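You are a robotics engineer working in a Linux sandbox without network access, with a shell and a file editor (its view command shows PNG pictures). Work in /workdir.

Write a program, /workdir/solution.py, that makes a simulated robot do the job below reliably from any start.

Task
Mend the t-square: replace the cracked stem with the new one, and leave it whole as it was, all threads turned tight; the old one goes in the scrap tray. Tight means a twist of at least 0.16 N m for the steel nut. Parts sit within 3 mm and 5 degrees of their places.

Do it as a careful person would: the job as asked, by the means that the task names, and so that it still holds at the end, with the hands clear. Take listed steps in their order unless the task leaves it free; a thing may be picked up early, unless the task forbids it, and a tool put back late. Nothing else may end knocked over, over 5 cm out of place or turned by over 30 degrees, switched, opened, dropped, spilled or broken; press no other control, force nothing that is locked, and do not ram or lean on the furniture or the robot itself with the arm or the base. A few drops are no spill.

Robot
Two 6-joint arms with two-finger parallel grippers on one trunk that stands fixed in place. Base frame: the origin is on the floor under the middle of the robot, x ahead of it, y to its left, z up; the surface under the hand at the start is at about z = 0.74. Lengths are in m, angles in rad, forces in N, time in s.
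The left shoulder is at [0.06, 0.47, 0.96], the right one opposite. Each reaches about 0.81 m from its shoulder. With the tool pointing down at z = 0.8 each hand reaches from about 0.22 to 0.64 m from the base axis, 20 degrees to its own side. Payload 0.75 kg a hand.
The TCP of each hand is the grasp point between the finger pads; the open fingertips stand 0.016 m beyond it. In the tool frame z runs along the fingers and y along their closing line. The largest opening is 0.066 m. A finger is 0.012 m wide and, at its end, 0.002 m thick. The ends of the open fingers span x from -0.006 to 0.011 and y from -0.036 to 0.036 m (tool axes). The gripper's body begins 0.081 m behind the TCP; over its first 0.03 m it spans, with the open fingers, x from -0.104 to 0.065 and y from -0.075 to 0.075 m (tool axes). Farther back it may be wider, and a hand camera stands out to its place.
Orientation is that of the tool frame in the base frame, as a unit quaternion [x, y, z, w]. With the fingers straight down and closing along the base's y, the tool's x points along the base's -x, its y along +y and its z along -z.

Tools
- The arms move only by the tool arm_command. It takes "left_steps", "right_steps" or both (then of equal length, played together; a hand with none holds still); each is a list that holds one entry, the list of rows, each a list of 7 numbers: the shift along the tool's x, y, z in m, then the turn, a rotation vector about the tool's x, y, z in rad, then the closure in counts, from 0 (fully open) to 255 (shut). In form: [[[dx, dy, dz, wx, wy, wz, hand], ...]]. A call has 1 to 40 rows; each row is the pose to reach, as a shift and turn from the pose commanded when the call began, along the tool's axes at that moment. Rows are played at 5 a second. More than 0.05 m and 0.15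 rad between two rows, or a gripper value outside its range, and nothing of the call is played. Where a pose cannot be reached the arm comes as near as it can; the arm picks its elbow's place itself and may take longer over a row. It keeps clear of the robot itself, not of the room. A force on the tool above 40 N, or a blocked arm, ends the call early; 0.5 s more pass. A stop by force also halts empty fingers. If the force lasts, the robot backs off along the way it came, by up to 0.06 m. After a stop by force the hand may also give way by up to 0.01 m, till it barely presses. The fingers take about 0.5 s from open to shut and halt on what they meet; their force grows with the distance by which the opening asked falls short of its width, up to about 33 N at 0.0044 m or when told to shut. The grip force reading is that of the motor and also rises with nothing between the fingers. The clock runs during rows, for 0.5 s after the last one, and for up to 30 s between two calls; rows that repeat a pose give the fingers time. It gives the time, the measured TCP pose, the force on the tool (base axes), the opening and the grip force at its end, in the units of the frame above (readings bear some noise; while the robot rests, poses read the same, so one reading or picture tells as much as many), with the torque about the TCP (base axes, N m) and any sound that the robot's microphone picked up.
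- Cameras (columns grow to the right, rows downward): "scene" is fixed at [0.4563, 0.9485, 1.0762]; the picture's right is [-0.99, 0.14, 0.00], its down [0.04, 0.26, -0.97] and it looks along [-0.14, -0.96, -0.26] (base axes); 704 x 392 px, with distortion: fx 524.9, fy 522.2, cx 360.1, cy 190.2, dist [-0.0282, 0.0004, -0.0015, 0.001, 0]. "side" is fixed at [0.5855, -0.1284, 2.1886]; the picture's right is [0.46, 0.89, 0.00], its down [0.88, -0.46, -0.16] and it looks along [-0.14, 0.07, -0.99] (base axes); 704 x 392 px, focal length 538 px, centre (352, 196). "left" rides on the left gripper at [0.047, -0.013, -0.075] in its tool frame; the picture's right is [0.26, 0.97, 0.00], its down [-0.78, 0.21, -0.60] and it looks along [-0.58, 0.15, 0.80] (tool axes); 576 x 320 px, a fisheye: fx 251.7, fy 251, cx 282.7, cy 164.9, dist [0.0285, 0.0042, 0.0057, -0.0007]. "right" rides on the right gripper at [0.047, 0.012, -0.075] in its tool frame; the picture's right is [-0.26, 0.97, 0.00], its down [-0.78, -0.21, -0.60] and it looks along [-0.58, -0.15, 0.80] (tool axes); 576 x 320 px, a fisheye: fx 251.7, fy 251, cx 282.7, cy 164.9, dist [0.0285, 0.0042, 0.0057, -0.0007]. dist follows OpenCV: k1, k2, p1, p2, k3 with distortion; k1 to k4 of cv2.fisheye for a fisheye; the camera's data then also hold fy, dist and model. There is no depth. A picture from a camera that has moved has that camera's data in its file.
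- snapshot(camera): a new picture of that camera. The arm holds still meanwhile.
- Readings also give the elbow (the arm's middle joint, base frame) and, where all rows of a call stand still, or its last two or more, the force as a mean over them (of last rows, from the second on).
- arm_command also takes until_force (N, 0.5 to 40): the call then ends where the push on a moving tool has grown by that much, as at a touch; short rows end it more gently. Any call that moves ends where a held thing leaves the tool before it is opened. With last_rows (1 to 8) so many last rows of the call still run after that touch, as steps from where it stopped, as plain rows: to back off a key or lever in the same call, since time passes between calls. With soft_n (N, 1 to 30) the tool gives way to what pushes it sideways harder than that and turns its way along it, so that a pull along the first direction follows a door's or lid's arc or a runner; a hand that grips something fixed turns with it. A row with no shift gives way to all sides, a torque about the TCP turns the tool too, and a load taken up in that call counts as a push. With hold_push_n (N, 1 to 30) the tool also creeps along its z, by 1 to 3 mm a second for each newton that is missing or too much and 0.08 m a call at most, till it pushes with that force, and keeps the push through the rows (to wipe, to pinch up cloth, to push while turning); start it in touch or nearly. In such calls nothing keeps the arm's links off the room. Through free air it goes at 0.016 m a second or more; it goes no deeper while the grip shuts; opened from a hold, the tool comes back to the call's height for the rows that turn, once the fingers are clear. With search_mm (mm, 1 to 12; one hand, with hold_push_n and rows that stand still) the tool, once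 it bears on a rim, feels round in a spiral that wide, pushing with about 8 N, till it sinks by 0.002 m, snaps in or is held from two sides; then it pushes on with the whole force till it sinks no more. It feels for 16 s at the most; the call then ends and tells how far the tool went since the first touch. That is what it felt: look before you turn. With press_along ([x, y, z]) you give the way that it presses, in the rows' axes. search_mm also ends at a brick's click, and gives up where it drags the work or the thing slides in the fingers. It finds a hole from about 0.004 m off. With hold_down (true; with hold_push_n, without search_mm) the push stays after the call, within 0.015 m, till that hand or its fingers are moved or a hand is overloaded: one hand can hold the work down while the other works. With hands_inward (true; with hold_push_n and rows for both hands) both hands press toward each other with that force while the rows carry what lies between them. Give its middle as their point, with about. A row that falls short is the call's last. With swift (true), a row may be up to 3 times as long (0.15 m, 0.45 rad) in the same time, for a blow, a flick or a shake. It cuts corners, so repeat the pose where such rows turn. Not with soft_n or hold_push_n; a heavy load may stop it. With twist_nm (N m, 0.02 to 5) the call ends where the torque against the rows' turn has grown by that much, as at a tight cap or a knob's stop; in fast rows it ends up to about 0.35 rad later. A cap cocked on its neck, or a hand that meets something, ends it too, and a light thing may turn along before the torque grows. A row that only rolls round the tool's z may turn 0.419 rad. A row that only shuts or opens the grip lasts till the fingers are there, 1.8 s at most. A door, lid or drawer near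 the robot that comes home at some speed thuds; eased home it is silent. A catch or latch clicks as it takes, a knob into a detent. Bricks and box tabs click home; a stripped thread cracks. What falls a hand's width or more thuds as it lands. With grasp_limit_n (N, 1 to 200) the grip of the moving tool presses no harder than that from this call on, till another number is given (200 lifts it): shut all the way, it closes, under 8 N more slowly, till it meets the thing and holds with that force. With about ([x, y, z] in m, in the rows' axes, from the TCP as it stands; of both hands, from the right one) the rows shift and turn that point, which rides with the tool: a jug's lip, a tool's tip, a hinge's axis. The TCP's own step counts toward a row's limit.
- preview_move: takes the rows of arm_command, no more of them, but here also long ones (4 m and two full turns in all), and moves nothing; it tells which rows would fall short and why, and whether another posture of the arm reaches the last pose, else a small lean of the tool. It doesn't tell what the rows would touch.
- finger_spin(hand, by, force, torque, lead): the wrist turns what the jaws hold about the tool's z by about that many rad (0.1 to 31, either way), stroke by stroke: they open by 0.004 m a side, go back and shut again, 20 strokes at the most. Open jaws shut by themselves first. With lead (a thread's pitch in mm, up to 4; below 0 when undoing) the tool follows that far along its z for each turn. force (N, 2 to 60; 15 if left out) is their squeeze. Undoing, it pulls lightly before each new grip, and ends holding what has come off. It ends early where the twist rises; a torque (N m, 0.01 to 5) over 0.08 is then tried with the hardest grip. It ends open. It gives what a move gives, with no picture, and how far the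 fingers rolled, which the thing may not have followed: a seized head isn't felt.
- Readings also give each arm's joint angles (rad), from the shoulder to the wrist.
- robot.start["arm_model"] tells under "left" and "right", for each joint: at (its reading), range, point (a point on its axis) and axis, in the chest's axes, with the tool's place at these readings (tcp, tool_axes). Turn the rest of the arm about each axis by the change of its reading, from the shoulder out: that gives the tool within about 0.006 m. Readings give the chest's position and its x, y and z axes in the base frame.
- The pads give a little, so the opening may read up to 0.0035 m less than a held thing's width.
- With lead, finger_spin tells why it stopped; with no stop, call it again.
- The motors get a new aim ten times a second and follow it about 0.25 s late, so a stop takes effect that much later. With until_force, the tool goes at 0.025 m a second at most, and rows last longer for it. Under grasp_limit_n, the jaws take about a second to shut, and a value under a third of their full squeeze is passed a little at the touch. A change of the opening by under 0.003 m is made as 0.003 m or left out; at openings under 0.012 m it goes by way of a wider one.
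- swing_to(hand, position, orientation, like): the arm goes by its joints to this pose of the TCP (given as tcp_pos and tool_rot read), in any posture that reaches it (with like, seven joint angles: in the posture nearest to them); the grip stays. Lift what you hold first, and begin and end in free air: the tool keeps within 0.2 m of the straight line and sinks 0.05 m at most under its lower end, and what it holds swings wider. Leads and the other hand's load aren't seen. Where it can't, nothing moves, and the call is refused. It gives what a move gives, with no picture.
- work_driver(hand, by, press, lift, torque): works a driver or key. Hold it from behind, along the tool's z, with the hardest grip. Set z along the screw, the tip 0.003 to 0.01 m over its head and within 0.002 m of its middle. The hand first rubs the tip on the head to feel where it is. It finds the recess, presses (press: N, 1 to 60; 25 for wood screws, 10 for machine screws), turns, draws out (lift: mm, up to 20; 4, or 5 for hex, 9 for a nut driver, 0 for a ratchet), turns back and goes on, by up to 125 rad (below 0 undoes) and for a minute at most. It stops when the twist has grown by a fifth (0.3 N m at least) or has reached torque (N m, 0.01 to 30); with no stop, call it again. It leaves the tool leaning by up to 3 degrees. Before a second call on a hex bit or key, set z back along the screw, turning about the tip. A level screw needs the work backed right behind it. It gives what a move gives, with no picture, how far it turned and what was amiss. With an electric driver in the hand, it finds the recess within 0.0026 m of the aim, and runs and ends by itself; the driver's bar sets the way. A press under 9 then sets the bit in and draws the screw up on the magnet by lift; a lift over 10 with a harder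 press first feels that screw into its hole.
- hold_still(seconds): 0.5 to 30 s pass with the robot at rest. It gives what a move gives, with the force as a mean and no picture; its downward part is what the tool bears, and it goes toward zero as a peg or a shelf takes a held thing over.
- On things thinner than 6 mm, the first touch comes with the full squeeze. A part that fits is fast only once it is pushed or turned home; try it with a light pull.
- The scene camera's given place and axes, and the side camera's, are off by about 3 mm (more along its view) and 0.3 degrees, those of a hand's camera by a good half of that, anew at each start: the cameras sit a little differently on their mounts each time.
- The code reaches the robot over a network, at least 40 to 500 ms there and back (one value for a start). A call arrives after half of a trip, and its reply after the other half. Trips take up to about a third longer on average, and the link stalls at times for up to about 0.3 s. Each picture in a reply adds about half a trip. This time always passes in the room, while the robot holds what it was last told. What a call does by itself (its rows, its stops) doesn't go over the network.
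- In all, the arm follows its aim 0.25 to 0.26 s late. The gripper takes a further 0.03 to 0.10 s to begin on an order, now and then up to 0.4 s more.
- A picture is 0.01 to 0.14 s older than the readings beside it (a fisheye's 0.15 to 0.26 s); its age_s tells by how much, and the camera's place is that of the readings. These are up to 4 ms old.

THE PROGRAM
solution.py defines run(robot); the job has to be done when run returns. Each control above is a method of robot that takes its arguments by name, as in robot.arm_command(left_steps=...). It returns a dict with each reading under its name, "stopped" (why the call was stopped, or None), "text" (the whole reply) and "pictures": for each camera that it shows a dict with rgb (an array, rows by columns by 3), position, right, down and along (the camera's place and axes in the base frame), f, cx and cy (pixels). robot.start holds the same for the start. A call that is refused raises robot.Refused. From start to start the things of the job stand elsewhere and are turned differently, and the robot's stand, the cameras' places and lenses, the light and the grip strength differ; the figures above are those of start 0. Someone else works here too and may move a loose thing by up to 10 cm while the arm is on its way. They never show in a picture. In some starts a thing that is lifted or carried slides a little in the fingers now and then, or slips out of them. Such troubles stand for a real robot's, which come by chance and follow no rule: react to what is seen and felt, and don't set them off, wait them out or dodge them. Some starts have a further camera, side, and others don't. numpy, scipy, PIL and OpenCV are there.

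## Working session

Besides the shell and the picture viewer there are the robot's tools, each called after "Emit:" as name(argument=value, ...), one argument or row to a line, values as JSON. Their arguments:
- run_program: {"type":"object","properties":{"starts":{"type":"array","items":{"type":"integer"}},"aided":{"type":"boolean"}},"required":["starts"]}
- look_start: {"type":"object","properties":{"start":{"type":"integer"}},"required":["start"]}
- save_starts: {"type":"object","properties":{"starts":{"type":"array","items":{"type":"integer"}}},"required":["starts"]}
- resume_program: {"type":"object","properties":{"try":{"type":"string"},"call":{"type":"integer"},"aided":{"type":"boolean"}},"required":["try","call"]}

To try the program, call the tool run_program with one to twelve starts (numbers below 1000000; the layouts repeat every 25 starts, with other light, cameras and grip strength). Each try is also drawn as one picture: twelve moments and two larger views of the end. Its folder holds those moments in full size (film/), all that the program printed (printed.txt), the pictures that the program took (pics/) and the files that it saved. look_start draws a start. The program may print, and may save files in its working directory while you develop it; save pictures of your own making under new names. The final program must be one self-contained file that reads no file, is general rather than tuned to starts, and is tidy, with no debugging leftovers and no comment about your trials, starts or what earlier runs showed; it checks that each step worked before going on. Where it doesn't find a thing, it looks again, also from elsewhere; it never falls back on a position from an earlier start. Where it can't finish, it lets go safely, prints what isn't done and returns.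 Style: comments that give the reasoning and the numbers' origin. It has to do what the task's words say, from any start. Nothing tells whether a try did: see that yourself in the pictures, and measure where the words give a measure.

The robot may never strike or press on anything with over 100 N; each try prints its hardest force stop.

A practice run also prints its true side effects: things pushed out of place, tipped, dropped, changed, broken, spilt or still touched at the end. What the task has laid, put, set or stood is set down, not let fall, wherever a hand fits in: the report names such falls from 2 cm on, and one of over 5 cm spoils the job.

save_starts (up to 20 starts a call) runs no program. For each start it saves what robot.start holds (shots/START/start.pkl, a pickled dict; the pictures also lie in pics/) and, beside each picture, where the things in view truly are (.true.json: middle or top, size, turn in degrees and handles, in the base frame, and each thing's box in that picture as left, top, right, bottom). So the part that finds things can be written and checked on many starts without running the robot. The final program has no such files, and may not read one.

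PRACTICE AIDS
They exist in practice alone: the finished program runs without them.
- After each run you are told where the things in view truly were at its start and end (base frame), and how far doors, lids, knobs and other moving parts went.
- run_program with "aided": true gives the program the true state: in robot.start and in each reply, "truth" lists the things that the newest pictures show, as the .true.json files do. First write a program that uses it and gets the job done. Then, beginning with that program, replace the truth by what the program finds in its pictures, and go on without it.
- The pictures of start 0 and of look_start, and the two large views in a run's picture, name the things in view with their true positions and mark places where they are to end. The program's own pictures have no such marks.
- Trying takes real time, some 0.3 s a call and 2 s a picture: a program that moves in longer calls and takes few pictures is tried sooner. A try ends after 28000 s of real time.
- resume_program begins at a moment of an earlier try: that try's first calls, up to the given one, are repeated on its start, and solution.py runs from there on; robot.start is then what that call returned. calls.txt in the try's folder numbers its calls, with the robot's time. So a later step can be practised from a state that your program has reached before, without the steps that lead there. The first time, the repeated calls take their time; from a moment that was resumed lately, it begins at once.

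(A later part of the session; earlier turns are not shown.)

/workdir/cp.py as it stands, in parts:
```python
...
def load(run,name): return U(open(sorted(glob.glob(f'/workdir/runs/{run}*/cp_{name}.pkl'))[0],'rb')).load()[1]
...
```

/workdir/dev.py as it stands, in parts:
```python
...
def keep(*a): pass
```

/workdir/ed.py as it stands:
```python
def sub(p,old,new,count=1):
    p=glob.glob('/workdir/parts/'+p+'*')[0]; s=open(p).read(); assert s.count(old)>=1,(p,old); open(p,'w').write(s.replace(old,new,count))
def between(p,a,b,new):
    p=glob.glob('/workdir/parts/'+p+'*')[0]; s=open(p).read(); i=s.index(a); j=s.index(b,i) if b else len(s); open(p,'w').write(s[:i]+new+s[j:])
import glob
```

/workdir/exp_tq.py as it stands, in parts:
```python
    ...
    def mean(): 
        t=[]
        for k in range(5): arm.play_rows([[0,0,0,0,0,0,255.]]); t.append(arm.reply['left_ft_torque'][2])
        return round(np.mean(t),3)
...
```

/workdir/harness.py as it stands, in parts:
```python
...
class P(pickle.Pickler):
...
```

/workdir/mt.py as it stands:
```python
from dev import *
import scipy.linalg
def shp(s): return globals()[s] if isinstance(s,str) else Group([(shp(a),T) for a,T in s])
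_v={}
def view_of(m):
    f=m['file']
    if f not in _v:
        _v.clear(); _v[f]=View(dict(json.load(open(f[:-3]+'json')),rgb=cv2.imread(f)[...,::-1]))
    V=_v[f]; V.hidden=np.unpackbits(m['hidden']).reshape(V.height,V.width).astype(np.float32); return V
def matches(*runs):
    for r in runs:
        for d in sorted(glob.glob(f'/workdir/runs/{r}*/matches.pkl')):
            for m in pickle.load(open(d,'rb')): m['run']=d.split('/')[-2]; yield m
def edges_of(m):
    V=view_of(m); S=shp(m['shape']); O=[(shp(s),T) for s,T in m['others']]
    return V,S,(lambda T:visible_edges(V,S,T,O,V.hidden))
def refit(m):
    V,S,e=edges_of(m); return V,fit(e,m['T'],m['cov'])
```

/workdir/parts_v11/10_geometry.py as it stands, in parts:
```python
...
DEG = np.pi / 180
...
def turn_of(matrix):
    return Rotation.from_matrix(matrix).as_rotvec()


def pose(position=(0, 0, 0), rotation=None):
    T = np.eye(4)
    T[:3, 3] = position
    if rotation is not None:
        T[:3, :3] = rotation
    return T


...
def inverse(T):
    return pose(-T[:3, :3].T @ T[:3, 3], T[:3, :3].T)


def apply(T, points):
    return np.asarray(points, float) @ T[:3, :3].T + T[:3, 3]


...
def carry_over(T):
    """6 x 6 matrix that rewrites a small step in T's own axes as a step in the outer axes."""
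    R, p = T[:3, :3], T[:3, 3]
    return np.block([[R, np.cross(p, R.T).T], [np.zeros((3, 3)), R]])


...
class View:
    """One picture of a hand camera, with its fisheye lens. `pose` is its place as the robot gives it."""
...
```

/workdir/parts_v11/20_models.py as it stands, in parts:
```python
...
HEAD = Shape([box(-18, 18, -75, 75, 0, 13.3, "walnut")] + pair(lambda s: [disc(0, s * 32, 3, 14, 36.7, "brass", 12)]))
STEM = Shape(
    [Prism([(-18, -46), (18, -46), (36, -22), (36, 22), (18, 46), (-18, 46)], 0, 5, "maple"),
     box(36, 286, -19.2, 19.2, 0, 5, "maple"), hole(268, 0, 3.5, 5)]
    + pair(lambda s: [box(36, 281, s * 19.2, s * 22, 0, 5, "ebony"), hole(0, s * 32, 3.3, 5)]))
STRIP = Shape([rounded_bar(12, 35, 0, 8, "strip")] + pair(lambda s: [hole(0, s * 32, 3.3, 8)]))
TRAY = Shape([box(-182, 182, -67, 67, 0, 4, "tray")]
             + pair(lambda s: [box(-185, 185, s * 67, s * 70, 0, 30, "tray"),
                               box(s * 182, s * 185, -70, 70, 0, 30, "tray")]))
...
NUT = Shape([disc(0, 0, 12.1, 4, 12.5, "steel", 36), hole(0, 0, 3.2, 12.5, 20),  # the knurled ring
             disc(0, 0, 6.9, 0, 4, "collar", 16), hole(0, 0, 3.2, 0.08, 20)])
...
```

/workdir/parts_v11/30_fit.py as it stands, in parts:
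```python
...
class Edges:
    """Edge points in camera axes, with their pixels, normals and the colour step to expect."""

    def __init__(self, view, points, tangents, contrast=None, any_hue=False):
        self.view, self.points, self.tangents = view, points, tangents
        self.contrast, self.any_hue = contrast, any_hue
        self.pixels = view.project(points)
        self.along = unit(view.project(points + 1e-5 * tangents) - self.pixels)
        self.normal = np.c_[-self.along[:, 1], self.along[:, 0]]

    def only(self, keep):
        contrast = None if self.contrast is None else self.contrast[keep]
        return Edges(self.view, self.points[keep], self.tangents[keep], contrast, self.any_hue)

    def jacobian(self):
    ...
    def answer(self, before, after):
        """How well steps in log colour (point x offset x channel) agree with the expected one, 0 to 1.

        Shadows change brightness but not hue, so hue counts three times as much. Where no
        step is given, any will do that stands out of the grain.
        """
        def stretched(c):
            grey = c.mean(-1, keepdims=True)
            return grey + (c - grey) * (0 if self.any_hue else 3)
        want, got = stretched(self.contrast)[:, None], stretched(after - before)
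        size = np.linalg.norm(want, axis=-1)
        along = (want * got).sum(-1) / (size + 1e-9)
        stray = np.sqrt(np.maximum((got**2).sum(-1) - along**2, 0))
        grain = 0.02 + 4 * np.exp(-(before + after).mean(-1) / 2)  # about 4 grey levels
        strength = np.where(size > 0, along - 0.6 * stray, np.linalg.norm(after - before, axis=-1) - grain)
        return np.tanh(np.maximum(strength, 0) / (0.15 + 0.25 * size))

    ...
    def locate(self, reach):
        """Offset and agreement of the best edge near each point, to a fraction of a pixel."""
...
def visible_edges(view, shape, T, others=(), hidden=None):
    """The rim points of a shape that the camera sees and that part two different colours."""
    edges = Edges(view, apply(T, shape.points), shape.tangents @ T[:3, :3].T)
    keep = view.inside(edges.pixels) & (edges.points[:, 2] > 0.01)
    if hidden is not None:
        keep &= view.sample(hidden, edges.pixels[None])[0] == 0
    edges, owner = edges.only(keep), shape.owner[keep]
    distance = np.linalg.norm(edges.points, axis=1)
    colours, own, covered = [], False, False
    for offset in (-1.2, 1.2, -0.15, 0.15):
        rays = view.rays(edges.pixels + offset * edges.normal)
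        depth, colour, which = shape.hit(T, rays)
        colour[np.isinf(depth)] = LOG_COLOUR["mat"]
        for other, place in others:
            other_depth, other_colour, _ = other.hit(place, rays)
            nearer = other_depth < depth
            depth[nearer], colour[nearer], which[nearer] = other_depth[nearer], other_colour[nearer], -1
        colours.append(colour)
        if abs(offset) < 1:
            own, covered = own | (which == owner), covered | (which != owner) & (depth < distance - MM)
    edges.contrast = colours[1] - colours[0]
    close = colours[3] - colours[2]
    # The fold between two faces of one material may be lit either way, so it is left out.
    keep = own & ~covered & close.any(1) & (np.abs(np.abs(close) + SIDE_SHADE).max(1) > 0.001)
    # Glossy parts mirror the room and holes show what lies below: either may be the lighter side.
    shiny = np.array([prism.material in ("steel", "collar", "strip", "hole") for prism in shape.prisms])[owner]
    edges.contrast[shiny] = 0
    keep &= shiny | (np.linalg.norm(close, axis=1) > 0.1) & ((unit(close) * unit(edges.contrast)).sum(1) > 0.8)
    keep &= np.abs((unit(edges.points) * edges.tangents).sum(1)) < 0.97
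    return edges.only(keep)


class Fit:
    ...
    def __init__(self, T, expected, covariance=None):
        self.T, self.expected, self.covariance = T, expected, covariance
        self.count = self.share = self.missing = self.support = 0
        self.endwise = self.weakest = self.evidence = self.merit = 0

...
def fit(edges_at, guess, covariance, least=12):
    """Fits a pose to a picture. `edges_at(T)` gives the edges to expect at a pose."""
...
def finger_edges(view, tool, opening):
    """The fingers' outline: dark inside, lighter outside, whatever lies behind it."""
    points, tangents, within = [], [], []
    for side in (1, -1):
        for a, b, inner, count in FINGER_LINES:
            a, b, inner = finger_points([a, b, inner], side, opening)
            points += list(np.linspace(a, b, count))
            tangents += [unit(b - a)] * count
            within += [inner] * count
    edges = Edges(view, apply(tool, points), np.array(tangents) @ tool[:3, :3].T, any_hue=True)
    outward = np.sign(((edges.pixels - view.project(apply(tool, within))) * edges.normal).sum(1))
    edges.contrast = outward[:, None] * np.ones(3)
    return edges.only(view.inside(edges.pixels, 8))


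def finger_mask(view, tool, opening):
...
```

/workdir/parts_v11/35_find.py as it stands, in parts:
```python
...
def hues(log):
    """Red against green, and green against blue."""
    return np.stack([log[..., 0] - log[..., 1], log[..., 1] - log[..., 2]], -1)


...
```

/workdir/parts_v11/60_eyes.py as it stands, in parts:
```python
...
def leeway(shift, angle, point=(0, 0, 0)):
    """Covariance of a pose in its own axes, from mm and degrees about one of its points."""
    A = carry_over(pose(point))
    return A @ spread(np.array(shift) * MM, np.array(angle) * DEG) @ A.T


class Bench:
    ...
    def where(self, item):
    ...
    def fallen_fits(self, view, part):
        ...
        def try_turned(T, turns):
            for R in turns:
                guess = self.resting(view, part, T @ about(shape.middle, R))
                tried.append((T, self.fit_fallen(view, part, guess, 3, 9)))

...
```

```bash
cd /workdir; grep -n -m1 -B14 -A28 "SETBACK" runs/044_start213/notes.txt | sed 's/array//g; s/ off \[.*//' | cut -c1-175
```

```text
192-[275] see cracked stem 0.84 0.81 0.14 e0.66 248 [-0.18  0.01 -0.12] [ 0.03 -0.1  -0.02]
193-[277] look setting jig 0.80 e0.71 123/155  [-0.53 -0.02  0.1 ] [0.08 0.09 0.06]
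194-[277] see cracked stem 0.84 0.81 0.14 e0.74 248 [-0.06 -0.07  0.13] [ 0.06  0.05 -0.02]
195-[279] at cracked stem t=410.2 tcp [51.1  0.1 13.4] tilt [8.2 0. ] j6 -0.82 w 0.0588 F [-0.9, 0.9, -1.9] Mz 0.01 g 0.2  
196-[282] look setting jig 0.80 e0.77 110/136  [ 0.35 -0.02  0.08] [-0.06 -0.03 -0.05]
197-[282] see cracked stem 0.87 0.87 0.13 e0.74 244 [0.41 0.25 0.22] [ 0.23  0.05 -0.25]
198-[284] look scrap tray 0.98 e0.95 40/41  [-0.97  3.51  2.17] [-0.12  0.52 -0.34]
199-[284] see cracked stem 0.68 0.68 0.31 e0.66 200 [-0.17 -0.03  2.05] [0.16 2.59 0.03]
200-[286] look scrap tray 1.00 e0.95 53/53  [ 1.07 -0.96 -0.27] [-0.01 -0.05 -0.01]
201-[286] see cracked stem 0.67 0.66 0.33 e0.71 192 [ 0.05 -0.06  0.03] [-0.05  0.01  0.03]
202-[288] look scrap tray 1.00 e0.96 63/63  [ 1.39 -0.23 -0.08] [-0.03 -0.07 -0.05]
203-[288] see cracked stem 0.68 0.67 0.31 e0.78 197 [-0.01  0.01  0.03] [-0.04  0.03 -0.  ]
204-[292] look scrap tray 1.00 e0.98 80/79  [-0.03  1.43  0.43] [ 0.12  0.23 -0.21]
205-[292] see cracked stem 0.44 0.44 0.54 e0.55 124 [ 4.7   0.2  -0.32] [ 0.01 -0.39  0.01]
206:[292] SETBACK the cracked stem is not where it was
207-[295] look setting jig 0.66 e0.64 161/248  [-0.   -3.03  0.52] [-0.18  0.03  0.08]
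208-[295] look scrap tray 0.83 e0.98 75/91  [-4.05  1.67  0.2 ] [ 0.02  0.06 -0.17]
209-[295] look spare stem board 0.00 e0.00 0/0  [0. 0. 0.] [0. 0. 0.]
210-[295] spot cracked stem [-80.  20.   5.] yaw -11 tilt 1 0.04 0.04 w0.06 n5 ev-100 gap -29 1 m0 
211-[297] look setting jig 0.78 e0.76 213/274  [-0.62 -0.03  0.61] [-0.21  0.11  0.06]
212-[297] look scrap tray 0.91 e0.96 64/70  [-0.68 -0.   -0.87] [ 0.1  -0.04  0.01]
213-[297] look spare stem board 0.00 e0.00 0/0  [0. 0. 0.] [0. 0. 0.]
214-[297] spot cracked stem [-21. 100.  31.] yaw -20 tilt 5 0.12 0.12 w0.13 n14 ev-66 gap -5 20 m0 
215-[299] look setting jig 0.69 e0.67 182/258  [ 0.1  -0.01  0.58] [ 0.05 -0.11 -0.01]
216-[299] look scrap tray 0.82 e0.97 49/60  [-0.46 -0.84  1.06] [-0.07  0.03 -0.16]
217-[299] look spare stem board 0.00 e0.00 0/0  [0. 0. 0.] [0. 0. 0.]
218-[299] spot cracked stem [-185.    5.    6.] yaw 169 tilt 0 0.43 0.43 w0.20 n85 ev13 gap -1 -0 m0 
219-[301] look setting jig 0.60 e0.64 151/249  [ 0.12 -0.59  0.03] [ 0.03 -0.03  0.12]
220-[301] look scrap tray 0.90 e0.98 71/79  [-0.38 -0.57  0.9 ] [-0.01 -0.13 -0.07]
221-[301] look spare stem board 0.00 e0.00 0/0  [0. 0. 0.] [0. 0. 0.]
222-[301] spot cracked stem [-187.    1.   10.] yaw -11 tilt 0 0.50 0.50 w0.44 n163 ev215 gap 3 3 m0 
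223-[303] look setting jig 0.33 e0.40 8/24  [0. 0. 0.] [0. 0. 0.]
224-[303] look scrap tray 0.81 e0.99 119/147  [-1.88  0.18 -1.27] [ 0.09 -0.3   0.13]
225-[303] look spare stem board 0.00 e0.00 0/0  [0. 0. 0.] [0. 0. 0.]
226-[303] spot cracked stem [-92.  -3.   3.] yaw 160 tilt 1 0.06 0.06 w0.06 n12 ev-102 gap -30 -4 m0 
227-[305] look setting jig 0.55 e0.53 79/147  [ 0.41  0.16 -1.05] [-0.12  0.14 -0.12]
228-[305] look scrap tray 0.79 e0.98 73/97  [-0.1   0.93  0.92] [-0.32  0.04 -0.05]
229-[305] look spare stem board 0.00 e0.00 0/2  [0. 0. 0.] [0. 0. 0.]
230-[305] spot cracked stem [-185.    1.   10.] yaw -11 tilt 1 0.49 0.48 w0.40 n185 ev276 gap 2 3 m0 
231-[307] look setting jig 0.73 e0.69 252/343  [-0.24  1.15  0.07] [-0.01 -0.25 -0.02]
232-[307] look scrap tray 0.87 e0.99 72/85  [-0.08 -0.    0.5 ] [-0.04 -0.09  0.01]
233-[307] look spare stem board 0.00 e0.00 0/3  [0. 0. 0.] [0. 0. 0.]
234-[307] spot cracked stem [ 13. -98.  30.] yaw -102 tilt 0 0.17 0.17 w0.03 n40 ev-34 gap -3 13 m0 
```

```bash
cd /workdir; grep -n -m1 -B4 -A90 "SETBACK" runs/044_start217/notes.txt | sed 's/array//g; s/ off \[.*//' | grep -v "look" | cut -c1-175; cat show.py
```

```text
141-[232] at clamp strip t=380.7 tcp [ 0.4  2.5 20.3] tilt [-0.4 -0.1] j6 0.78 w 0.0393 F [-0.2, -0.2, -0.4] Mz 0.08 g 0.1  
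143-[235] see clamp strip 0.91 0.91 0.09 e0.90 79 [-0.03  0.35 -0.45] [ 0.82  0.15 -0.31]
144-[236] TEXT arm_command stopped in row 6 (left hand): the held thing left the tool; the commanded pose is now the measured one
145:[236] SETBACK the left arm did not get there (stopped in row 6 (left hand): the held thing left the tool; the commanded pose is now the measured one)
149-[242] spot clamp strip [-54. -30.   3.] yaw 101 tilt 1 0.95 0.86 w0.93 n97 ev267 gap -2 -2 m86 BELIEVED
153-[244] spot clamp strip [-54. -30.   5.] yaw 101 tilt 1 0.94 0.84 w0.93 n101 ev278 gap 0 0 m87 BELIEVED
155-[253] SETBACK the left hand cannot get at the clamp strip
159-[258] spot clamp strip [-54. -31.   5.] yaw 101 tilt 0 0.98 0.95 w0.97 n117 ev330 gap 0 1 m112 BELIEVED
163-[260] spot clamp strip [-54. -31.   5.] yaw 102 tilt 0 0.94 0.84 w0.93 n101 ev279 gap 0 0 m88 BELIEVED
165-[269] SETBACK the left hand cannot get at the clamp strip
169-[274] spot clamp strip [-53. -66.   9.] yaw 101 tilt 1 0.99 0.98 w0.97 n81 ev234 gap 4 4 m80 BELIEVED
173-[276] spot clamp strip [-53. -65.   2.] yaw 101 tilt 9 0.92 0.83 w0.92 n125 ev344 gap -5 -3 m103 BELIEVED
174-[276] SETBACK the left hand cannot get at the clamp strip
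178-[278] spot clamp strip [-53. -66.   7.] yaw 101 tilt 1 0.98 0.95 w0.98 n117 ev331 gap 2 2 m113 BELIEVED
182-[280] spot clamp strip [-54. -65.   1.] yaw -79 tilt 11 0.95 0.91 w0.90 n140 ev397 gap -6 -4 m124 BELIEVED
183-[280] SETBACK the left hand cannot get at the clamp strip
184-[280] SETBACK the clamp strip is nowhere to be seen, or cannot be got at
185-[280] SETBACK the clamp strip is nowhere to be seen, or cannot be got at
186-[280] SETBACK the clamp strip is nowhere to be seen, or cannot be got at
from dev import *
K=keeps(sys.argv[1]); s=float(sys.argv[2]); ns=[int(x) for x in sys.argv[3:]]
ns=[min(K,key=lambda k:abs(k-n)) for n in ns]
cv2.imwrite('v/a.png',tile([label(shown(K[n],s),n) for n in ns],3 if s<=1 else 2))
```

```bash
cd /workdir; python3 show.py 044_start213 1 282 288 292 295 301 305
```

```text
(no output)
```

View /workdir/v/a.png

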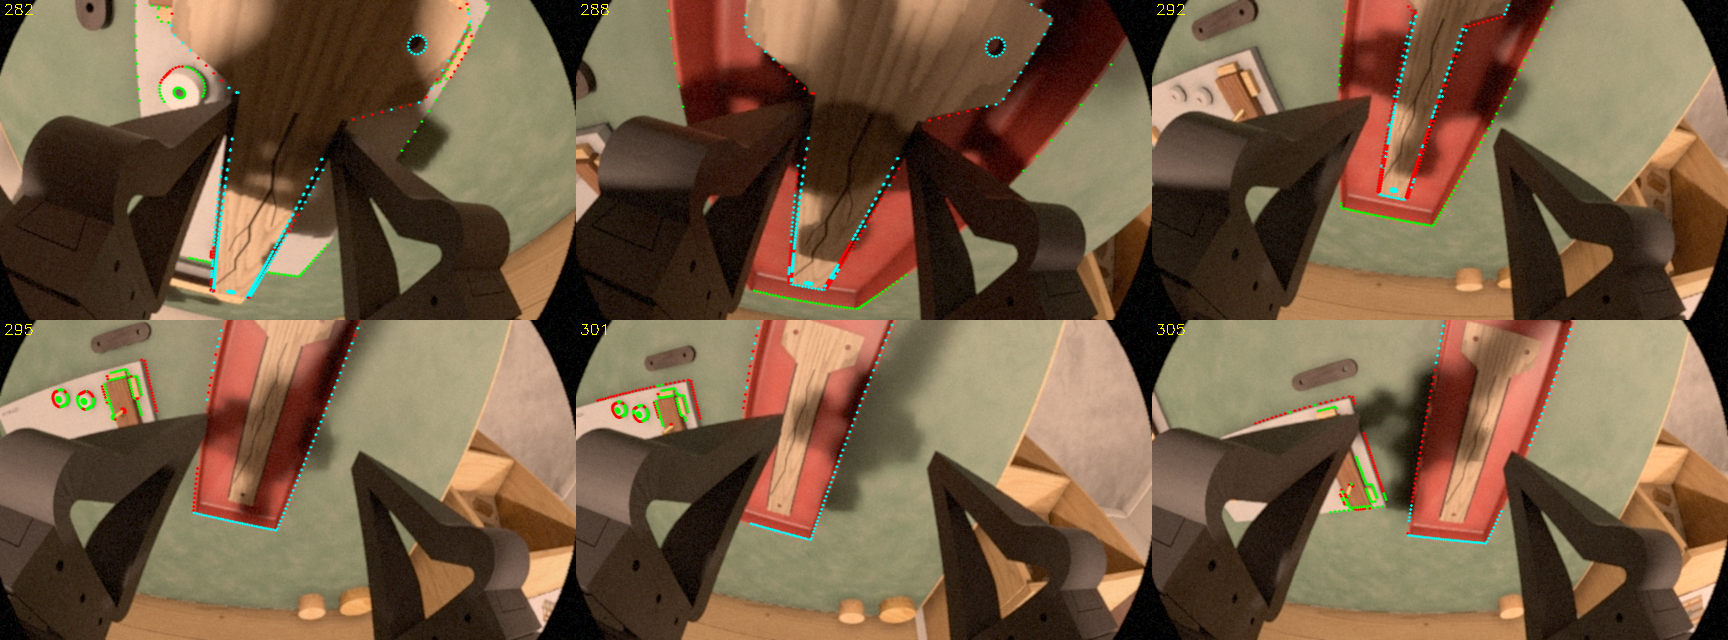

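```bash
cd /workdir; for d in runs/03[5-9]_* runs/04[0-4]_*; do grep -B1 "checkpoint s4" $d/notes.txt 2>/dev/null | grep "see cracked" | awk '{printf "%s ", $5}'; done; echo; cat parts/35_find.py; grep -n "def keeps" -A22 dev.py
```

```text
0.93 0.85 0.82 0.83 0.70 0.82 0.85 0.72 0.86 0.68 0.80 0.72 0.86 0.81 0.85 0.71 0.74 0.88 0.83 0.86 0.79 0.80 0.77 0.77 0.80 0.85 0.72 0.73 0.64 0.73 0.94 0.74 0.86 0.95 0.59 0.89 0.75 0.83 0.81 0.55 0.66 0.67 0.83 0.85 0.69 


# ---------------------------------------------------------------- searching a picture for a shape

def hues(log):
    """Red against green, and green against blue."""
    return np.stack([log[..., 0] - log[..., 1], log[..., 1] - log[..., 2]], -1)


def kinds(hue, mat):
    """How much a hue looks like mat, grey, wood or the tray's red, going by the mat's own hue."""
    known = hues(np.array([LOG_COLOUR[name] for name in ("mat", "plate", "maple", "tray")]))
    known[3] = (known[2] + known[3]) / 2  # glare and shade leave the red much paler
    distance = (((hue - mat)[..., None, :] - (known - known[0])) ** 2).sum(-1)
    weight = np.exp(-(distance - distance.min(-1, keepdims=True)) / (2 * 0.09**2))
    return weight / weight.sum(-1, keepdims=True)


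def colours_at(view, pixels, clear):
    """The kinds of colour at some pixels, fading out in the dark."""
    flat = view.sample(cv2.GaussianBlur(view.log, (0, 0), 1.2), pixels)
    hue, grey = hues(flat), flat.mean(-1)
    # In glare the red is cut off first, which would make pale wood look green.
    hue[..., 0] = np.where(flat[..., 0] > np.log(250), hue.max(-1), hue[..., 0])
    # A camera's colour cast shifts all hues alike, by up to 0.08; the lit mat shows how.
    mat = hues(LOG_COLOUR["mat"])
    like = clear & (grey > np.log(60)) & (np.linalg.norm(hue - mat, axis=-1) < 0.13)
    if like.sum() > 100:
        mat = np.median(hue[like], 0)
    return kinds(hue, mat) * np.clip(np.exp(grey) / 40, 0, 1)[..., None]


def colour_plan(shape, cell):
    """Places on and around a shape, seen from above, and each kind of colour's worth there."""
    low, high = shape.points[:, :2].min(0) - 0.02, shape.points[:, :2].max(0) + 0.02
    grid = np.stack(np.meshgrid(*[np.arange(a, b, cell / 2) for a, b in zip(low, high)]), -1)
    places = grid.reshape(-1, 2)
    depth, colour, _ = shape.hit(pose(-100 * UP), unit(np.c_[places, np.full(len(places), -100)]))
    on = np.isfinite(depth)
    width = 2 * int(0.018 / (cell / 2)) + 1
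    near = cv2.dilate(on.reshape(grid.shape[:2]).astype(np.uint8), np.ones((width, width), np.uint8))
    around = (near.ravel() > 0) & ~on
    kind = kinds(hues(colour), hues(LOG_COLOUR["mat"])).argmax(1)
    own = np.bincount(kind[on], minlength=4) > 0.2 * on.sum()
    # Each of the shape's main colours has an equal say, and so has the absence of them around it.
    worth = np.zeros((len(places), 4))
    worth[around] = np.where(own, -1, 1) / around.sum()
    for k in range(4):
        cells = on & (kind == k)
        worth[cells] = np.where(np.arange(4) == k, 1, -1) / max(cells.sum(), 0.2 * on.sum())
    return places, worth / np.abs(worth[:, 0]).sum()


def doubled(x, y):
    """A direction with its angle doubled, so that an edge looks the same from either side."""
    return np.stack([x * x - y * y, 2 * x * y], -1)


def likely_poses(view, camera, shape, height, count):
    """Scores and level poses at which a shape's plan best matches the picture, laid flat at a height.

    Big things go by their colours, which a lean of the camera by some degrees leaves in place.
    Nuts and strip have none of their own, so they go by the direction of their edges.
    """
    # The plane is sampled around what the middle of the picture's upper half shows.
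    eye, sight = inverse(camera)[:3, 3], unit([0, -0.3, 1]) @ camera[:3, :3]
    distance = (height - eye[2]) / sight[2]
    by_colour = shape not in (NUT, STRIP)
    cell = 6 * MM if by_colour else 1.5 * MM
    line, (x, y, _) = np.arange(-1.4 * distance, 1.4 * distance, cell), eye + distance * sight
    grid = np.stack(np.broadcast_arrays(x + line, y + line[:, None], height), -1)
    pixels = view.project(apply(camera, grid))
    clear = view.inside(pixels) & (view.sample(view.blocked, pixels) == 0)
    if not clear.any():
        return []
    if by_colour:
        features = colours_at(view, pixels, clear)
        places, worth = colour_plan(shape, cell)
    else:
        flat = view.sample(view.log, pixels)
        features = doubled(*np.gradient(flat, axis=(1, 0))).sum(2)
        features /= np.linalg.norm(features, axis=-1, keepdims=True) + 0.1**2
        top = (shape.points[:, 2] > shape.points[:, 2].max() - MM)
        places = shape.points[top, :2]
        # Many things have two long edges, so the strip's round ends count more.
        weight = 1 + 2.0 * (np.abs(shape.tangents[top, 0]) > 0.3) * (shape is STRIP)
    features = cv2.GaussianBlur((features * clear[..., None]).astype(np.float32), (0, 0), 0.8)
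    middle = (places.min(0) + places.max(0)) / 2
    half = int(np.linalg.norm(places - middle, axis=1).max() / cell) + 2
    features = np.pad(features, ((half, half), (half, half), (0, 0)))
    period = 1 if shape is NUT else 180 if shape is STRIP else 360
    yaws = np.arange(0, period, 4) * DEG
    scores = []
    for yaw in yaws:
        R = turn(UP * yaw)[:2, :2]
        if not by_colour:
            along = shape.tangents[top, :2] @ R.T
            worth = doubled(along[:, 1], -along[:, 0]) * weight[:, None] / weight.sum()
        column, row = (np.rint((places - middle) @ R.T / cell).astype(int) + half).T
        stencil = np.zeros((2 * half + 1, 2 * half + 1, worth.shape[1]), np.float32)
        np.add.at(stencil, (row, column), worth)
        scores.append(cv2.matchTemplate(features, stencil, cv2.TM_CCORR))
    scores, poses = np.array(scores), []
    if shape is NUT:  # it mirrors the room, so in the hand's shadow it is a bright spot however it lies
        grey = flat.mean(-1)
        ring = [0.019 / cell * np.array([np.cos(a), np.sin(a)]) for a in np.arange(8) * np.pi / 4]
        around = [np.roll(cv2.blur(grey, (5, 5)), np.rint(way).astype(int), (0, 1)) for way in ring]
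        scores += np.clip(cv2.blur(grey, (7, 7)) - np.sort(around, 0)[-2], 0, 0.4) * clear
    for _ in range(count):
        k, row, column = np.unravel_index(scores.argmax(), scores.shape)
        poses.append((scores.max(), flat_pose(*grid[row, column], yaws[k]) @ pose(np.r_[-middle, 0])))
        similar = np.abs(wrap(yaws - yaws[k], period * DEG)) < 20 * DEG
        scores[similar, max(row - 7, 0):row + 8, max(column - 7, 0):column + 8] = -np.inf
    return poses
38:def keeps(d):
39-    out={}
40-    for n,name,rgb,att,mount,opening,T,*e in pickle.load(open(sorted(glob.glob(f'/workdir/runs/{d}*/keep.pkl'))[0],'rb')):
41-        if n not in out:
42-            V=View.__new__(View); V.__dict__.update(att); V.rgb=rgb.astype(np.float32); V.log=np.log(cv2.GaussianBlur(V.rgb,(0,0),0.6)+6); V.fits=[]; out[n]=V
43-        V=out[n]; V.mount,V.opening,V.T,V.name=mount,opening,T,name; V.fits.append((name,T,e[0] if e else None))
44-    return out
45-def label(im,t): cv2.putText(im,str(t),(3,14),0,.5,(0,255,255),1); return im
46-def shown(V,s=1.0,g=.7):
47-    im=cv2.resize(gam(V.rgb,g),None,fx=s,fy=s,interpolation=cv2.INTER_CUBIC)
48-    for k,(name,T,e) in enumerate(V.fits):
49-        if e is not None:
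50-            for p,ok in zip(*e): cv2.circle(im,tuple(((p+.5)*s*16-8).astype(int)),12,[(0,255,0),(255,255,0),(255,128,0)][k%3] if ok else (0,0,255),-1,cv2.LINE_AA,4)
51-    return im
52-def note(*a): pass
53-def keep(*a): pass
```

```bash
cd /workdir; cat > t_blur.py <<'EOF'
from dev import *
import dev,os
def cases():
    if os.path.exists('/tmp/cases.pkl'): return pickle.load(open('/tmp/cases.pkl','rb'))
    out=[]
    for d in sorted(glob.glob('runs/04[24]_*')+glob.glob('runs/03[5-9]_*')):
        try: K=pickle.load(open(d+'/keep.pkl','rb'))
        except Exception: continue
        by={}
        for k in K: by.setdefault(k[0],{})[k[1]]=k
        both=[n for n in by if 'scrap tray' in by[n] and 'cracked stem' in by[n]]
        if not both: continue
        n=both[-1]; k=by[n]['cracked stem']; Tt=by[n]['scrap tray'][6]
        if abs((inverse(Tt)@k[6])[2,3]-.004)>.004: continue
        out.append((d[5:],k[2],k[3],k[4],k[5],k[6],Tt))
    pickle.dump(out,open('/tmp/cases.pkl','wb')); return out
def mk(c):
    V=View.__new__(View); V.__dict__.update(c[2]); V.rgb=c[1].astype(np.float32); V.log=np.log(cv2.GaussianBlur(V.rgb,(0,0),0.6)+6); V.hidden=finger_mask(V,c[3],c[4]); return V
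def run(c,shift=(0,0,0)):
    V=mk(c); T=c[5]@pose(shift); A=carry_over(T); cov=A@leeway((2,2,.5),(.3,.3,2),STEM.points.mean(0))@A.T
    return fit(lambda T: dev.visible_edges(V,STEM,T,[(TRAY,c[6])],V.hidden),T,cov)
if __name__=='__main__':
    C=cases(); print(len(C))
    F=[run(c) for c in C]; s=np.array([f.support for f in F]); print('true',np.sort(s))
    print('weak',np.sort([f.weakest for f in F])[:10])
    print('false',np.sort([run(c,(0,.022,0)).support for c in C])[-12:])
    if len(sys.argv)>1:
      for i in np.argsort(s)[:2]:
        f=F[i]; P=apply(inverse(f.T),f.edges.points)*1e3; off,ag=f.edges.locate(2); print(C[i][0])
        for name,m in (('inner',(abs(abs(P[:,1])-19.2)<.1)),('outer top',(abs(abs(P[:,1])-22)<.1)&(P[:,2]>4)),('outer low',(abs(abs(P[:,1])-22)<.1)&(P[:,2]<1)),('head',P[:,0]<36)):
            for lo,hi in ((-50,120),(120,200),(200,300)):
                mm=m&(P[:,0]>lo)&(P[:,0]<=hi)
                if mm.any(): print('  ',name,lo,mm.sum(),'found %.2f ag %.2f off %.2f'%(f.found[mm].mean(),np.median(ag[mm]),np.median(abs(off[mm]))))
EOF
python3 t_blur.py v
```

```text
52
true [0.55 0.6  0.64 0.65 0.66 0.68 0.69 0.7  0.71 0.71 0.73 0.73 0.73 0.74 0.74 0.75 0.75 0.75 0.77 0.77 0.79 0.8  0.81 0.81 0.82 0.82 0.82 0.83 0.83 0.83 0.83 0.84 0.84 0.84 0.84 0.85 0.85 0.85 0.86
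 0.86 0.86 0.86 0.87 0.87 0.89 0.89 0.89 0.9  0.9  0.93 0.94 0.95]
weak [0.28 0.38 0.43 0.43 0.47 0.49 0.49 0.5  0.5  0.5 ]
false [0.16 0.16 0.16 0.16 0.16 0.16 0.16 0.17 0.17 0.17 0.17 0.17]
044_start218
   inner -50 54 found 1.00 ag 0.66 off 0.35
   inner 120 52 found 0.50 ag 0.30 off 0.23
   inner 200 54 found 0.02 ag 0.16 off 0.44
   outer top -50 28 found 0.96 ag 0.59 off 0.43
   outer top 120 26 found 0.27 ag 0.12 off 0.87
   outer top 200 26 found 0.54 ag 0.36 off 0.73
   head -50 18 found 0.17 ag 0.00 off 1.25
042_start211
   inner -50 54 found 1.00 ag 0.67 off 0.28
   inner 120 52 found 0.73 ag 0.39 off 0.20
   inner 200 54 found 0.24 ag 0.23 off 0.34
   outer top -50 28 found 0.79 ag 0.62 off 0.45
   outer top 120 26 found 0.27 ag 0.19 off 0.57
   outer top 200 26 found 0.42 ag 0.39 off 0.85
   head -50 21 found 0.14 ag 0.00 off 1.25
```

```bash
cd /workdir; python3 - <<'EOF'
from ed import *
sub('30','for offset in (-1.2, 1.2, -0.15, 0.15):','for offset in (-0.15, 0.15, -1.2, 1.2, -2.2, 2.2):')
sub('30','''    edges.contrast = colours[1] - colours[0]
    close = colours[3] - colours[2]
''','''    # The pictures are blurred by about a pixel, so a thin stripe takes on its neighbour's colour.
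    before, after = (np.log(np.average(np.exp(colours[side::2]), 0, [1, 2, 1.3])) for side in (0, 1))
    edges.contrast, close = after - before, colours[1] - colours[0]
''')
EOF
sed -i "s/n=both\[-1\]; k=/n=292 if '213' in d else both[-1]; k=/" t_blur.py; rm /tmp/cases.pkl; python3 t_blur.py v
```

```text
52
true [0.59 0.67 0.68 0.68 0.69 0.69 0.69 0.71 0.71 0.71 0.72 0.73 0.74 0.75 0.76 0.76 0.77 0.77 0.77 0.78 0.8  0.82 0.82 0.82 0.82 0.82 0.83 0.83 0.83 0.83 0.84 0.84 0.84 0.84 0.85 0.85 0.85 0.87 0.87
 0.87 0.87 0.87 0.87 0.87 0.87 0.89 0.89 0.9  0.91 0.93 0.94 0.95]
weak [0.28 0.34 0.41 0.43 0.49 0.49 0.5  0.5  0.5  0.5 ]
false [0.16 0.16 0.16 0.17 0.17 0.17 0.17 0.17 0.17 0.17 0.17 0.18]
044_start213
   inner -50 54 found 0.87 ag 0.48 off 0.34
   inner 120 52 found 0.58 ag 0.33 off 0.29
   inner 200 54 found 0.72 ag 0.77 off 0.29
   outer top -50 28 found 0.32 ag 0.20 off 0.71
   outer top 120 26 found 0.04 ag 0.00 off 1.75
   outer top 200 9 found 0.11 ag 0.06 off 0.58
   head -50 18 found 0.17 ag 0.05 off 0.89
042_start205
   inner -50 54 found 1.00 ag 0.71 off 0.22
   inner 120 52 found 0.71 ag 0.43 off 0.18
   inner 200 54 found 0.59 ag 0.73 off 0.28
   outer top -50 28 found 0.82 ag 0.64 off 0.29
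   outer top 120 26 found 0.23 ag 0.16 off 0.44
   outer top 200 13 found 0.31 ag 0.11 off 0.76
   head -50 16 found 0.19 ag 0.00 off 1.25
```

```bash
cd /workdir; cat > /tmp/v.py <<'EOF'
import sys; sys.path.insert(0,'/workdir')
from t_blur import *
src=open('/workdir/parts/30_fit.py').read(); old=open('/workdir/parts_v11/30_fit.py').read()
def variant(name,s):
    exec(s,dev.__dict__); globals()['fit']=dev.fit
    import t_blur; t_blur.fit=dev.fit
    C=cases(); F=[run(c) for c in C]; x=np.sort([f.support for f in F])
    print(name,'true',x[:6],'med %.2f'%np.median(x),'weak',np.sort([f.weakest for f in F])[:5],'n',int(np.median([f.count for f in F])),'false',np.sort([run(c,(0,.022,0)).support for c in C[::3]])[-2:],flush=True)
def hue(s,expr):
    s=s.replace("return Edges(self.view, self.points[keep], self.tangents[keep], contrast, self.any_hue)","return Edges(self.view, self.points[keep], self.tangents[keep], contrast, np.broadcast_to(self.any_hue,len(self.points))[keep])")
    s=s.replace("""        def stretched(c):
            grey = c.mean(-1, keepdims=True)
            return grey + (c - grey) * (0 if self.any_hue else 3)
        want, got = stretched(self.contrast)[:, None], stretched(after - before)""","""        def stretched(c):
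            grey = c.mean(-1, keepdims=True)
            return grey + (c - grey) * np.where(self.any_hue, HW, 3).reshape(-1,1,1)
        want, got = stretched(self.contrast[:, None]), stretched(after - before)""")
    s=s.replace("    edges.contrast[shiny] = 0\n","    edges.contrast[shiny] = 0\n    edges.any_hue = "+expr+"\n")
    return s
variant('old',old); variant('mix',src)
E='np.array([p.material=="ebony" for p in shape.prisms])[owner]'
D='np.minimum(colours[0].mean(1),colours[1].mean(1))<np.log(60)'
for hw in (0,1):
    dev.HW=hw
    variant('mix dark hw%d'%hw,hue(src,D))
    variant('old dark hw%d'%hw,hue(old,D.replace('[0]','[2]').replace('[1]','[3]')))
EOF
python3 /tmp/v.py
```

```text
old true [0.45 0.55 0.6  0.64 0.65 0.66] med 0.82 weak [0.28 0.38 0.43 0.43 0.43] n 233 false [0.17 0.17]
mix true [0.59 0.67 0.68 0.68 0.69 0.69] med 0.83 weak [0.28 0.34 0.41 0.43 0.49] n 224 false [0.17 0.17]
mix dark hw0 true [0.88 0.88 0.88 0.88 0.89 0.9 ] med 0.96 weak [0.26 0.27 0.28 0.29 0.34] n 259 false [0.25 0.27]
old dark hw0 true [0.89 0.89 0.89 0.89 0.9  0.9 ] med 0.96 weak [0.26 0.28 0.29 0.3  0.37] n 273 false [0.24 0.26]
mix dark hw1 true [0.88 0.88 0.89 0.89 0.89 0.89] med 0.96 weak [0.26 0.26 0.29 0.34 0.36] n 258 false [0.23 0.23]
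old dark hw1 true [0.89 0.89 0.89 0.89 0.89 0.9 ] med 0.96 weak [0.26 0.26 0.27 0.29 0.37] n 272 false [0.21 0.23]
```

```bash
cd /workdir; cp parts_v11/30_fit.py parts/30_fit.py; python3 - <<'EOF'
from ed import *
sub('30','''    def __init__(self, view, points, tangents, contrast=None, any_hue=False):
        self.view, self.points, self.tangents = view, points, tangents
        self.contrast, self.any_hue = contrast, any_hue
''','''    def __init__(self, view, points, tangents):
        self.view, self.points, self.tangents = view, points, tangents
        self.contrast = np.zeros((len(points), 3))
        self.hue = np.zeros(len(points))  # how much a step in hue counts, against one in brightness
''')
sub('30','''        contrast = None if self.contrast is None else self.contrast[keep]
        return Edges(self.view, self.points[keep], self.tangents[keep], contrast, self.any_hue)
''','''        edges = Edges(self.view, self.points[keep], self.tangents[keep])
        edges.contrast, edges.hue = self.contrast[keep], self.hue[keep]
        return edges
''')
sub('30','''        Shadows change brightness but not hue, so hue counts three times as much. Where no
        step is given, any will do that stands out of the grain.
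''','''        Where no step is given, any will do that stands out of the grain.
''')
sub('30','''(0 if self.any_hue else 3)
        want, got = stretched(self.contrast)[:, None], stretched''','''self.hue[:, None, None]
        want, got = stretched(self.contrast[:, None]), stretched''')
sub('30','''    close = colours[3] - colours[2]
''','''    close = colours[3] - colours[2]
    # Shadows change brightness but not hue, so hue counts three times as much; not so beside
    # something as dark as the thin ebony edging, into which the blur spills its neighbours' hues.
    edges.hue = np.where(np.mean(colours[2:], 2).min(0) < np.log(60), 1.0, 3.0)
''')
sub('30',", any_hue=True)",")")
EOF
python3 t_blur.py; grep -n "any_hue\|Edges(" parts/*.py | cut -c1-140; head -40 replay.py; head -30 t_long5.py
```

```text
52
true [0.89 0.89 0.89 0.89 0.89 0.9  0.9  0.91 0.91 0.91 0.91 0.92 0.92 0.92 0.92 0.93 0.94 0.94 0.94 0.94 0.95 0.95 0.95 0.95 0.95 0.96 0.96 0.96 0.96 0.96 0.96 0.96 0.97 0.97 0.97 0.97 0.97 0.97 0.97
 0.97 0.97 0.97 0.97 0.97 0.97 0.97 0.97 0.97 0.97 0.98 0.98 0.98]
weak [0.26 0.26 0.27 0.29 0.37 0.37 0.48 0.51 0.52 0.53]
false [0.2  0.2  0.2  0.21 0.21 0.21 0.21 0.21 0.21 0.22 0.23 0.23]
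parts/30_fit.py:17:        edges = Edges(self.view, self.points[keep], self.tangents[keep])
parts/30_fit.py:75:    edges = Edges(view, apply(T, shape.points), shape.tangents @ T[:3, :3].T)
parts/30_fit.py:209:    edges = Edges(view, apply(tool, points), np.array(tangents) @ tool[:3, :3].T)
"""Replays a run's own solution.py offline on its recorded replies and saves every Bench.match call."""
import sys,glob,pickle,json,os,io,time,numpy as np,cv2
class Refused(Exception): pass
class End(BaseException): pass
class Robot:
    Refused=Refused
    def __init__(s,d):
        s.d=d; st=int(d.split('start')[-1]); s.log=pickle.load(open(d+'/log.pkl','rb')); s.k=0
        f=d+'/start.pkl'
        s.start=pickle.load(open(f if os.path.exists(f) else f'/workdir/shots/{st}/start.pkl','rb'))
        s.pics=sorted(p for p in glob.glob(d+'/pics/*.png') if not os.path.basename(p).startswith('000')); s.p=0; s.worst=0
    def __getattr__(s,name):
        def call(**kw):
            if s.k>=len(s.log): raise End('log ends')
            n,a,k,r=s.log[s.k]; s.k+=1
            if a!=name: raise End(f'diverged at {n}: {name} for {a}')
            r=dict(r)
            if name=='snapshot':
                f=s.pics[s.p]; s.p+=1
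                assert kw['camera'] in f,(f,kw,n)
                r['pictures']={kw['camera']:dict(json.load(open(f[:-3]+'json')),rgb=cv2.imread(f)[...,::-1].copy())}; s.file=f
            return r
        return call
if __name__=='__main__':
  for run in sys.argv[1:]:
    d=os.path.abspath(sorted(glob.glob(f'/workdir/runs/{run}*'))[0])
    os.makedirs('/tmp/rp',exist_ok=True); os.chdir('/tmp/rp')
    if os.path.exists('notes.txt'): os.remove('notes.txt')
    g={'__name__':'sol'}; exec(compile(open(d+'/solution.py').read(),'sol','exec'),g)
    R=Robot(d); M=[]; old=g['Bench'].match
    def members(shape):
        for k,v in g.items():
            if v is shape and k.isupper(): return k
        return shape.members
    oi=g['Group'].__init__
    def gi(self,m): oi(self,m); self.members=[(members(s),T) for s,T in m]
    g['Group'].__init__=gi
    def match(self,view,shape,T,cov,without):
        f=old(self,view,shape,T,cov,without)
        M.append(dict(n=R.k,file=R.file,name=without[0].name,by=sys._getframe(1).f_code.co_name+'<'+sys._getframe(2).f_code.co_name,shape=members(shape),T=T,cov=cov,others=[(members(s),P) for s,P in self.scenery(view,without)],hidden=np.packbits(view.hidden>0),out=f.T,support=f.support,count=f.count))
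exec(open('t_long4.py').read().split("M={")[0])
f=ev(1e-9,2,0.5)
def endw(x):
    c=np.minimum(x['s']/0.5,1)*np.where(x['found']|x['lit'],1,1/3); return ((c*x['found']).sum()+1)/(c.sum()+1.5)
g=[]
for key,fs in D:
    R=[x for x in fs if abs(x['off'])<2.5]; W=[x for x in fs if abs(x['off'])>5]
    if R and W:
        w=max(W,key=lambda x:f(x)[0]); g.append(((f(R[0])[0]-f(w)[0])/f(R[0])[1],key,R[0]['support'],endw(R[0]),R[0]['weakest'],w['off'],w['support'],endw(w),w['weakest']))
g.sort(key=lambda x:x[0])
for x in g[:14]: print('%.2f'%x[0],x[1],np.array(x[2:]))
A=np.array([x[2:] for x in g]); print(np.percentile(A[:,[1,2,5,6]],[0,5,10,25,50,75,90,95,100],axis=0).T)
```

```bash
cd /workdir; tail -n +41 replay.py; head -22 t_long.py; ls /tmp/*.pkl /tmp/rp 2>/dev/null | head
```

```text
        return f
    g['Bench'].match=match; g['checkpoint']=lambda *a:None; g['keep']=lambda *a:None
    g['SPY']=g['Spy'](R); np.set_printoptions(precision=2,suppress=True,linewidth=200); t=time.time()
    try: g['Job'](g['SPY']).work()
    except End as e: print('END',e)
    print(run,R.k,len(R.log),len(M),'%.0fs'%(time.time()-t))
    pickle.dump(M,open(d+'/matches.pkl','wb'))
from mt import *
ims=[]; t=time.time(); n=0; tried=0
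for m in matches(*sys.argv[1:]):
    if m['name'] not in('setting jig','scrap tray','spare stem board','new stem','cracked stem'): continue
    if m['run'].endswith('66') and m['n']>320 : continue
    V,S,e=edges_of(m); a=fit(e,m['T'],m['cov']); n+=1
    if a.support<0.4 or a.endwise>0.6: continue
    tried+=1
    b=fit_long(e,m['T'],m['cov'])
    d=step_of(inverse(a.T)@b.T)
    print(m['run'],m['n'],m['name'][:9],m['by'][:16],'%.2f %.2f %d'%(a.support,a.endwise,a.count),*(['-> %.2f %.2f %d'%(b.support,b.endwise,b.count),d[:3]*1e3,d[3:]/DEG] if np.abs(d).max()>1e-9 else []))
print(n,tried,time.time()-t)
/tmp/cases.pkl
/tmp/head.pkl
/tmp/long0.pkl
/tmp/long1.pkl
/tmp/ser.pkl
/tmp/weak.pkl

/tmp/rp:
notes.txt
```

```bash
cd /workdir; cat mt.py; (python3 replay.py 044_start213 044_start214 > o1.txt 2>&1 &); timeout 550 python3 replay.py 044_start218 044_start220 > o2.txt 2>&1; cat o1.txt o2.txt
```

```text
from dev import *
import scipy.linalg
def shp(s): return globals()[s] if isinstance(s,str) else Group([(shp(a),T) for a,T in s])
_v={}
def view_of(m):
    f=m['file']
    if f not in _v:
        _v.clear(); _v[f]=View(dict(json.load(open(f[:-3]+'json')),rgb=cv2.imread(f)[...,::-1]))
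    V=_v[f]; V.hidden=np.unpackbits(m['hidden']).reshape(V.height,V.width).astype(np.float32); return V
def matches(*runs):
    for r in runs:
        for d in sorted(glob.glob(f'/workdir/runs/{r}*/matches.pkl')):
            for m in pickle.load(open(d,'rb')): m['run']=d.split('/')[-2]; yield m
def edges_of(m):
    V=view_of(m); S=shp(m['shape']); O=[(shp(s),T) for s,T in m['others']]
    return V,S,(lambda T:visible_edges(V,S,T,O,V.hidden))
def refit(m):
    V,S,e=edges_of(m); return V,fit(e,m['T'],m['cov'])
the t-square is mended
044_start218 570 570 258 214s
setback: the left arm did not get there (stopped in row 6 (left hand): the held thing left the tool; the commanded pose is now the measured one)
setback: the right arm did not get there (stopped in row 5 (right hand): the held thing left the tool; the commanded pose is now the measured one)
the t-square is mended
044_start220 703 703 302 238s
```

```bash
cd /workdir; cat > t_reg.py <<'EOF'
from mt import *
import collections
R=collections.defaultdict(list)
for m in matches(*sys.argv[1:]):
    if m['by'].startswith('fit_fallen') and m['support']<0.35: continue
    V,S,e=edges_of(m); how=fit if S in (NUT,STRIP,HEAD) else fit_long
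    a=how(e,m['T'],m['cov'])
    if not a.count or not m['count']: continue
    c=S.points.mean(0) if m['name'] in('scrap tray','spare stem board') else np.zeros(3)
    d=apply(a.T,c)-apply(m['out'],c); r=np.linalg.norm(turn_of(a.T[:3,:3]@m['out'][:3,:3].T))/DEG
    R[m['name'],m['by'].split('<')[-1][:12]].append((m['support'],a.support,np.linalg.norm(d)*1e3,r,a.weakest))
for k,v in sorted(R.items()):
    v=np.array(v); print(k,len(v),'sup %.2f->%.2f min %.2f->%.2f'%(np.median(v[:,0]),np.median(v[:,1]),v[:,0].min(),v[:,1].min()),'d med %.2f max %.1f rot max %.1f'%(np.median(v[:,2]),v[:,2].max(),v[:,3].max()), np.sort(v[:,4])[::-1][:12] if 'fall' in k[1] else '')
EOF
timeout 500 python3 t_reg.py 044_start218 044_start220; cat o1.txt
```

```text
('clamp strip', 'confirm') 2 sup 0.88->0.88 min 0.85->0.85 d med 0.00 max 0.0 rot max 0.0 
('clamp strip', 'see_held') 15 sup 0.94->0.94 min 0.90->0.90 d med 0.00 max 0.0 rot max 0.0 
('clamp strip', 'see_lying') 10 sup 0.83->0.83 min 0.73->0.73 d med 0.00 max 0.0 rot max 0.0 
('cracked stem', 'fallen_fits') 23 sup 0.67->0.69 min 0.40->0.42 d med 1.42 max 20.8 rot max 5.0 [0.92 0.9  0.89 0.87 0.87 0.79 0.78 0.77 0.6  0.58 0.56 0.3 ]
('cracked stem', 'see_held') 10 sup 0.79->0.90 min 0.67->0.86 d med 0.15 max 0.4 rot max 0.4 
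('cracked stem', 'see_lying') 10 sup 0.90->0.94 min 0.55->0.91 d med 0.54 max 0.9 rot max 0.6 
('first nut', 'confirm') 2 sup 0.95->0.95 min 0.89->0.89 d med 0.00 max 0.0 rot max 0.0 
('first nut', 'grip_on_stud') 34 sup 0.91->0.91 min 0.63->0.63 d med 0.00 max 0.0 rot max 0.0 
('first nut', 'see_held') 15 sup 0.82->0.82 min 0.78->0.78 d med 0.00 max 0.0 rot max 0.0 
('first nut', 'see_lying') 6 sup 0.97->0.97 min 0.85->0.85 d med 0.00 max 0.0 rot max 0.0 
('head', 'head_in_plac') 5 sup 0.64->0.63 min 0.63->0.62 d med 0.18 max 3.2 rot max 0.9 
('new stem', 'confirm') 2 sup 0.86->0.92 min 0.79->0.90 d med 0.13 max 0.2 rot max 0.1 
('new stem', 'fallen_fits') 24 sup 0.70->0.71 min 0.44->0.49 d med 0.54 max 10.4 rot max 4.7 [0.89 0.88 0.87 0.86 0.81 0.81 0.8  0.73 0.6  0.38 0.36 0.25]
('new stem', 'hand_over') 6 sup 0.80->0.82 min 0.75->0.77 d med 0.10 max 0.4 rot max 0.5 
('new stem', 'see_held') 37 sup 0.84->0.87 min 0.60->0.68 d med 0.05 max 5.6 rot max 9.9 
('new stem', 'see_lying') 6 sup 0.87->0.90 min 0.86->0.81 d med 0.04 max 0.9 rot max 1.6 
('new stem', 'try_turned') 3 sup 0.59->0.57 min 0.52->0.52 d med 6.66 max 7.5 rot max 3.5 
('scrap tray', 'look') 16 sup 0.94->0.94 min 0.35->0.35 d med 0.00 max 0.0 rot max 0.0 
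('scrap tray', 'spot_thing') 18 sup 0.85->0.85 min 0.34->0.34 d med 0.00 max 2.3 rot max 0.7 
('second nut', 'confirm') 2 sup 0.98->0.98 min 0.96->0.96 d med 0.00 max 0.0 rot max 0.0 
('second nut', 'grip_on_stud') 33 sup 0.94->0.94 min 0.81->0.81 d med 0.00 max 0.0 rot max 0.0 
('second nut', 'see_held') 15 sup 0.85->0.85 min 0.72->0.72 d med 0.00 max 0.0 rot max 0.0 
('second nut', 'see_lying') 6 sup 0.97->0.97 min 0.90->0.90 d med 0.00 max 0.0 rot max 0.0 
('setting jig', 'look') 204 sup 0.74->0.74 min 0.24->0.24 d med 0.02 max 1.3 rot max 0.6 
('setting jig', 'spot_thing') 18 sup 0.67->0.70 min 0.31->0.33 d med 0.18 max 44.6 rot max 0.9 
('spare stem board', 'look') 9 sup 0.74->0.74 min 0.25->0.25 d med 0.00 max 0.3 rot max 0.0 
('spare stem board', 'spot_thing') 18 sup 0.65->0.62 min 0.38->0.39 d med 0.86 max 11.0 rot max 2.6 
```

```bash
cd /workdir; python3 show.py 044_start217 1 242 252 258 268 274 276
```

```text
(no output)
```

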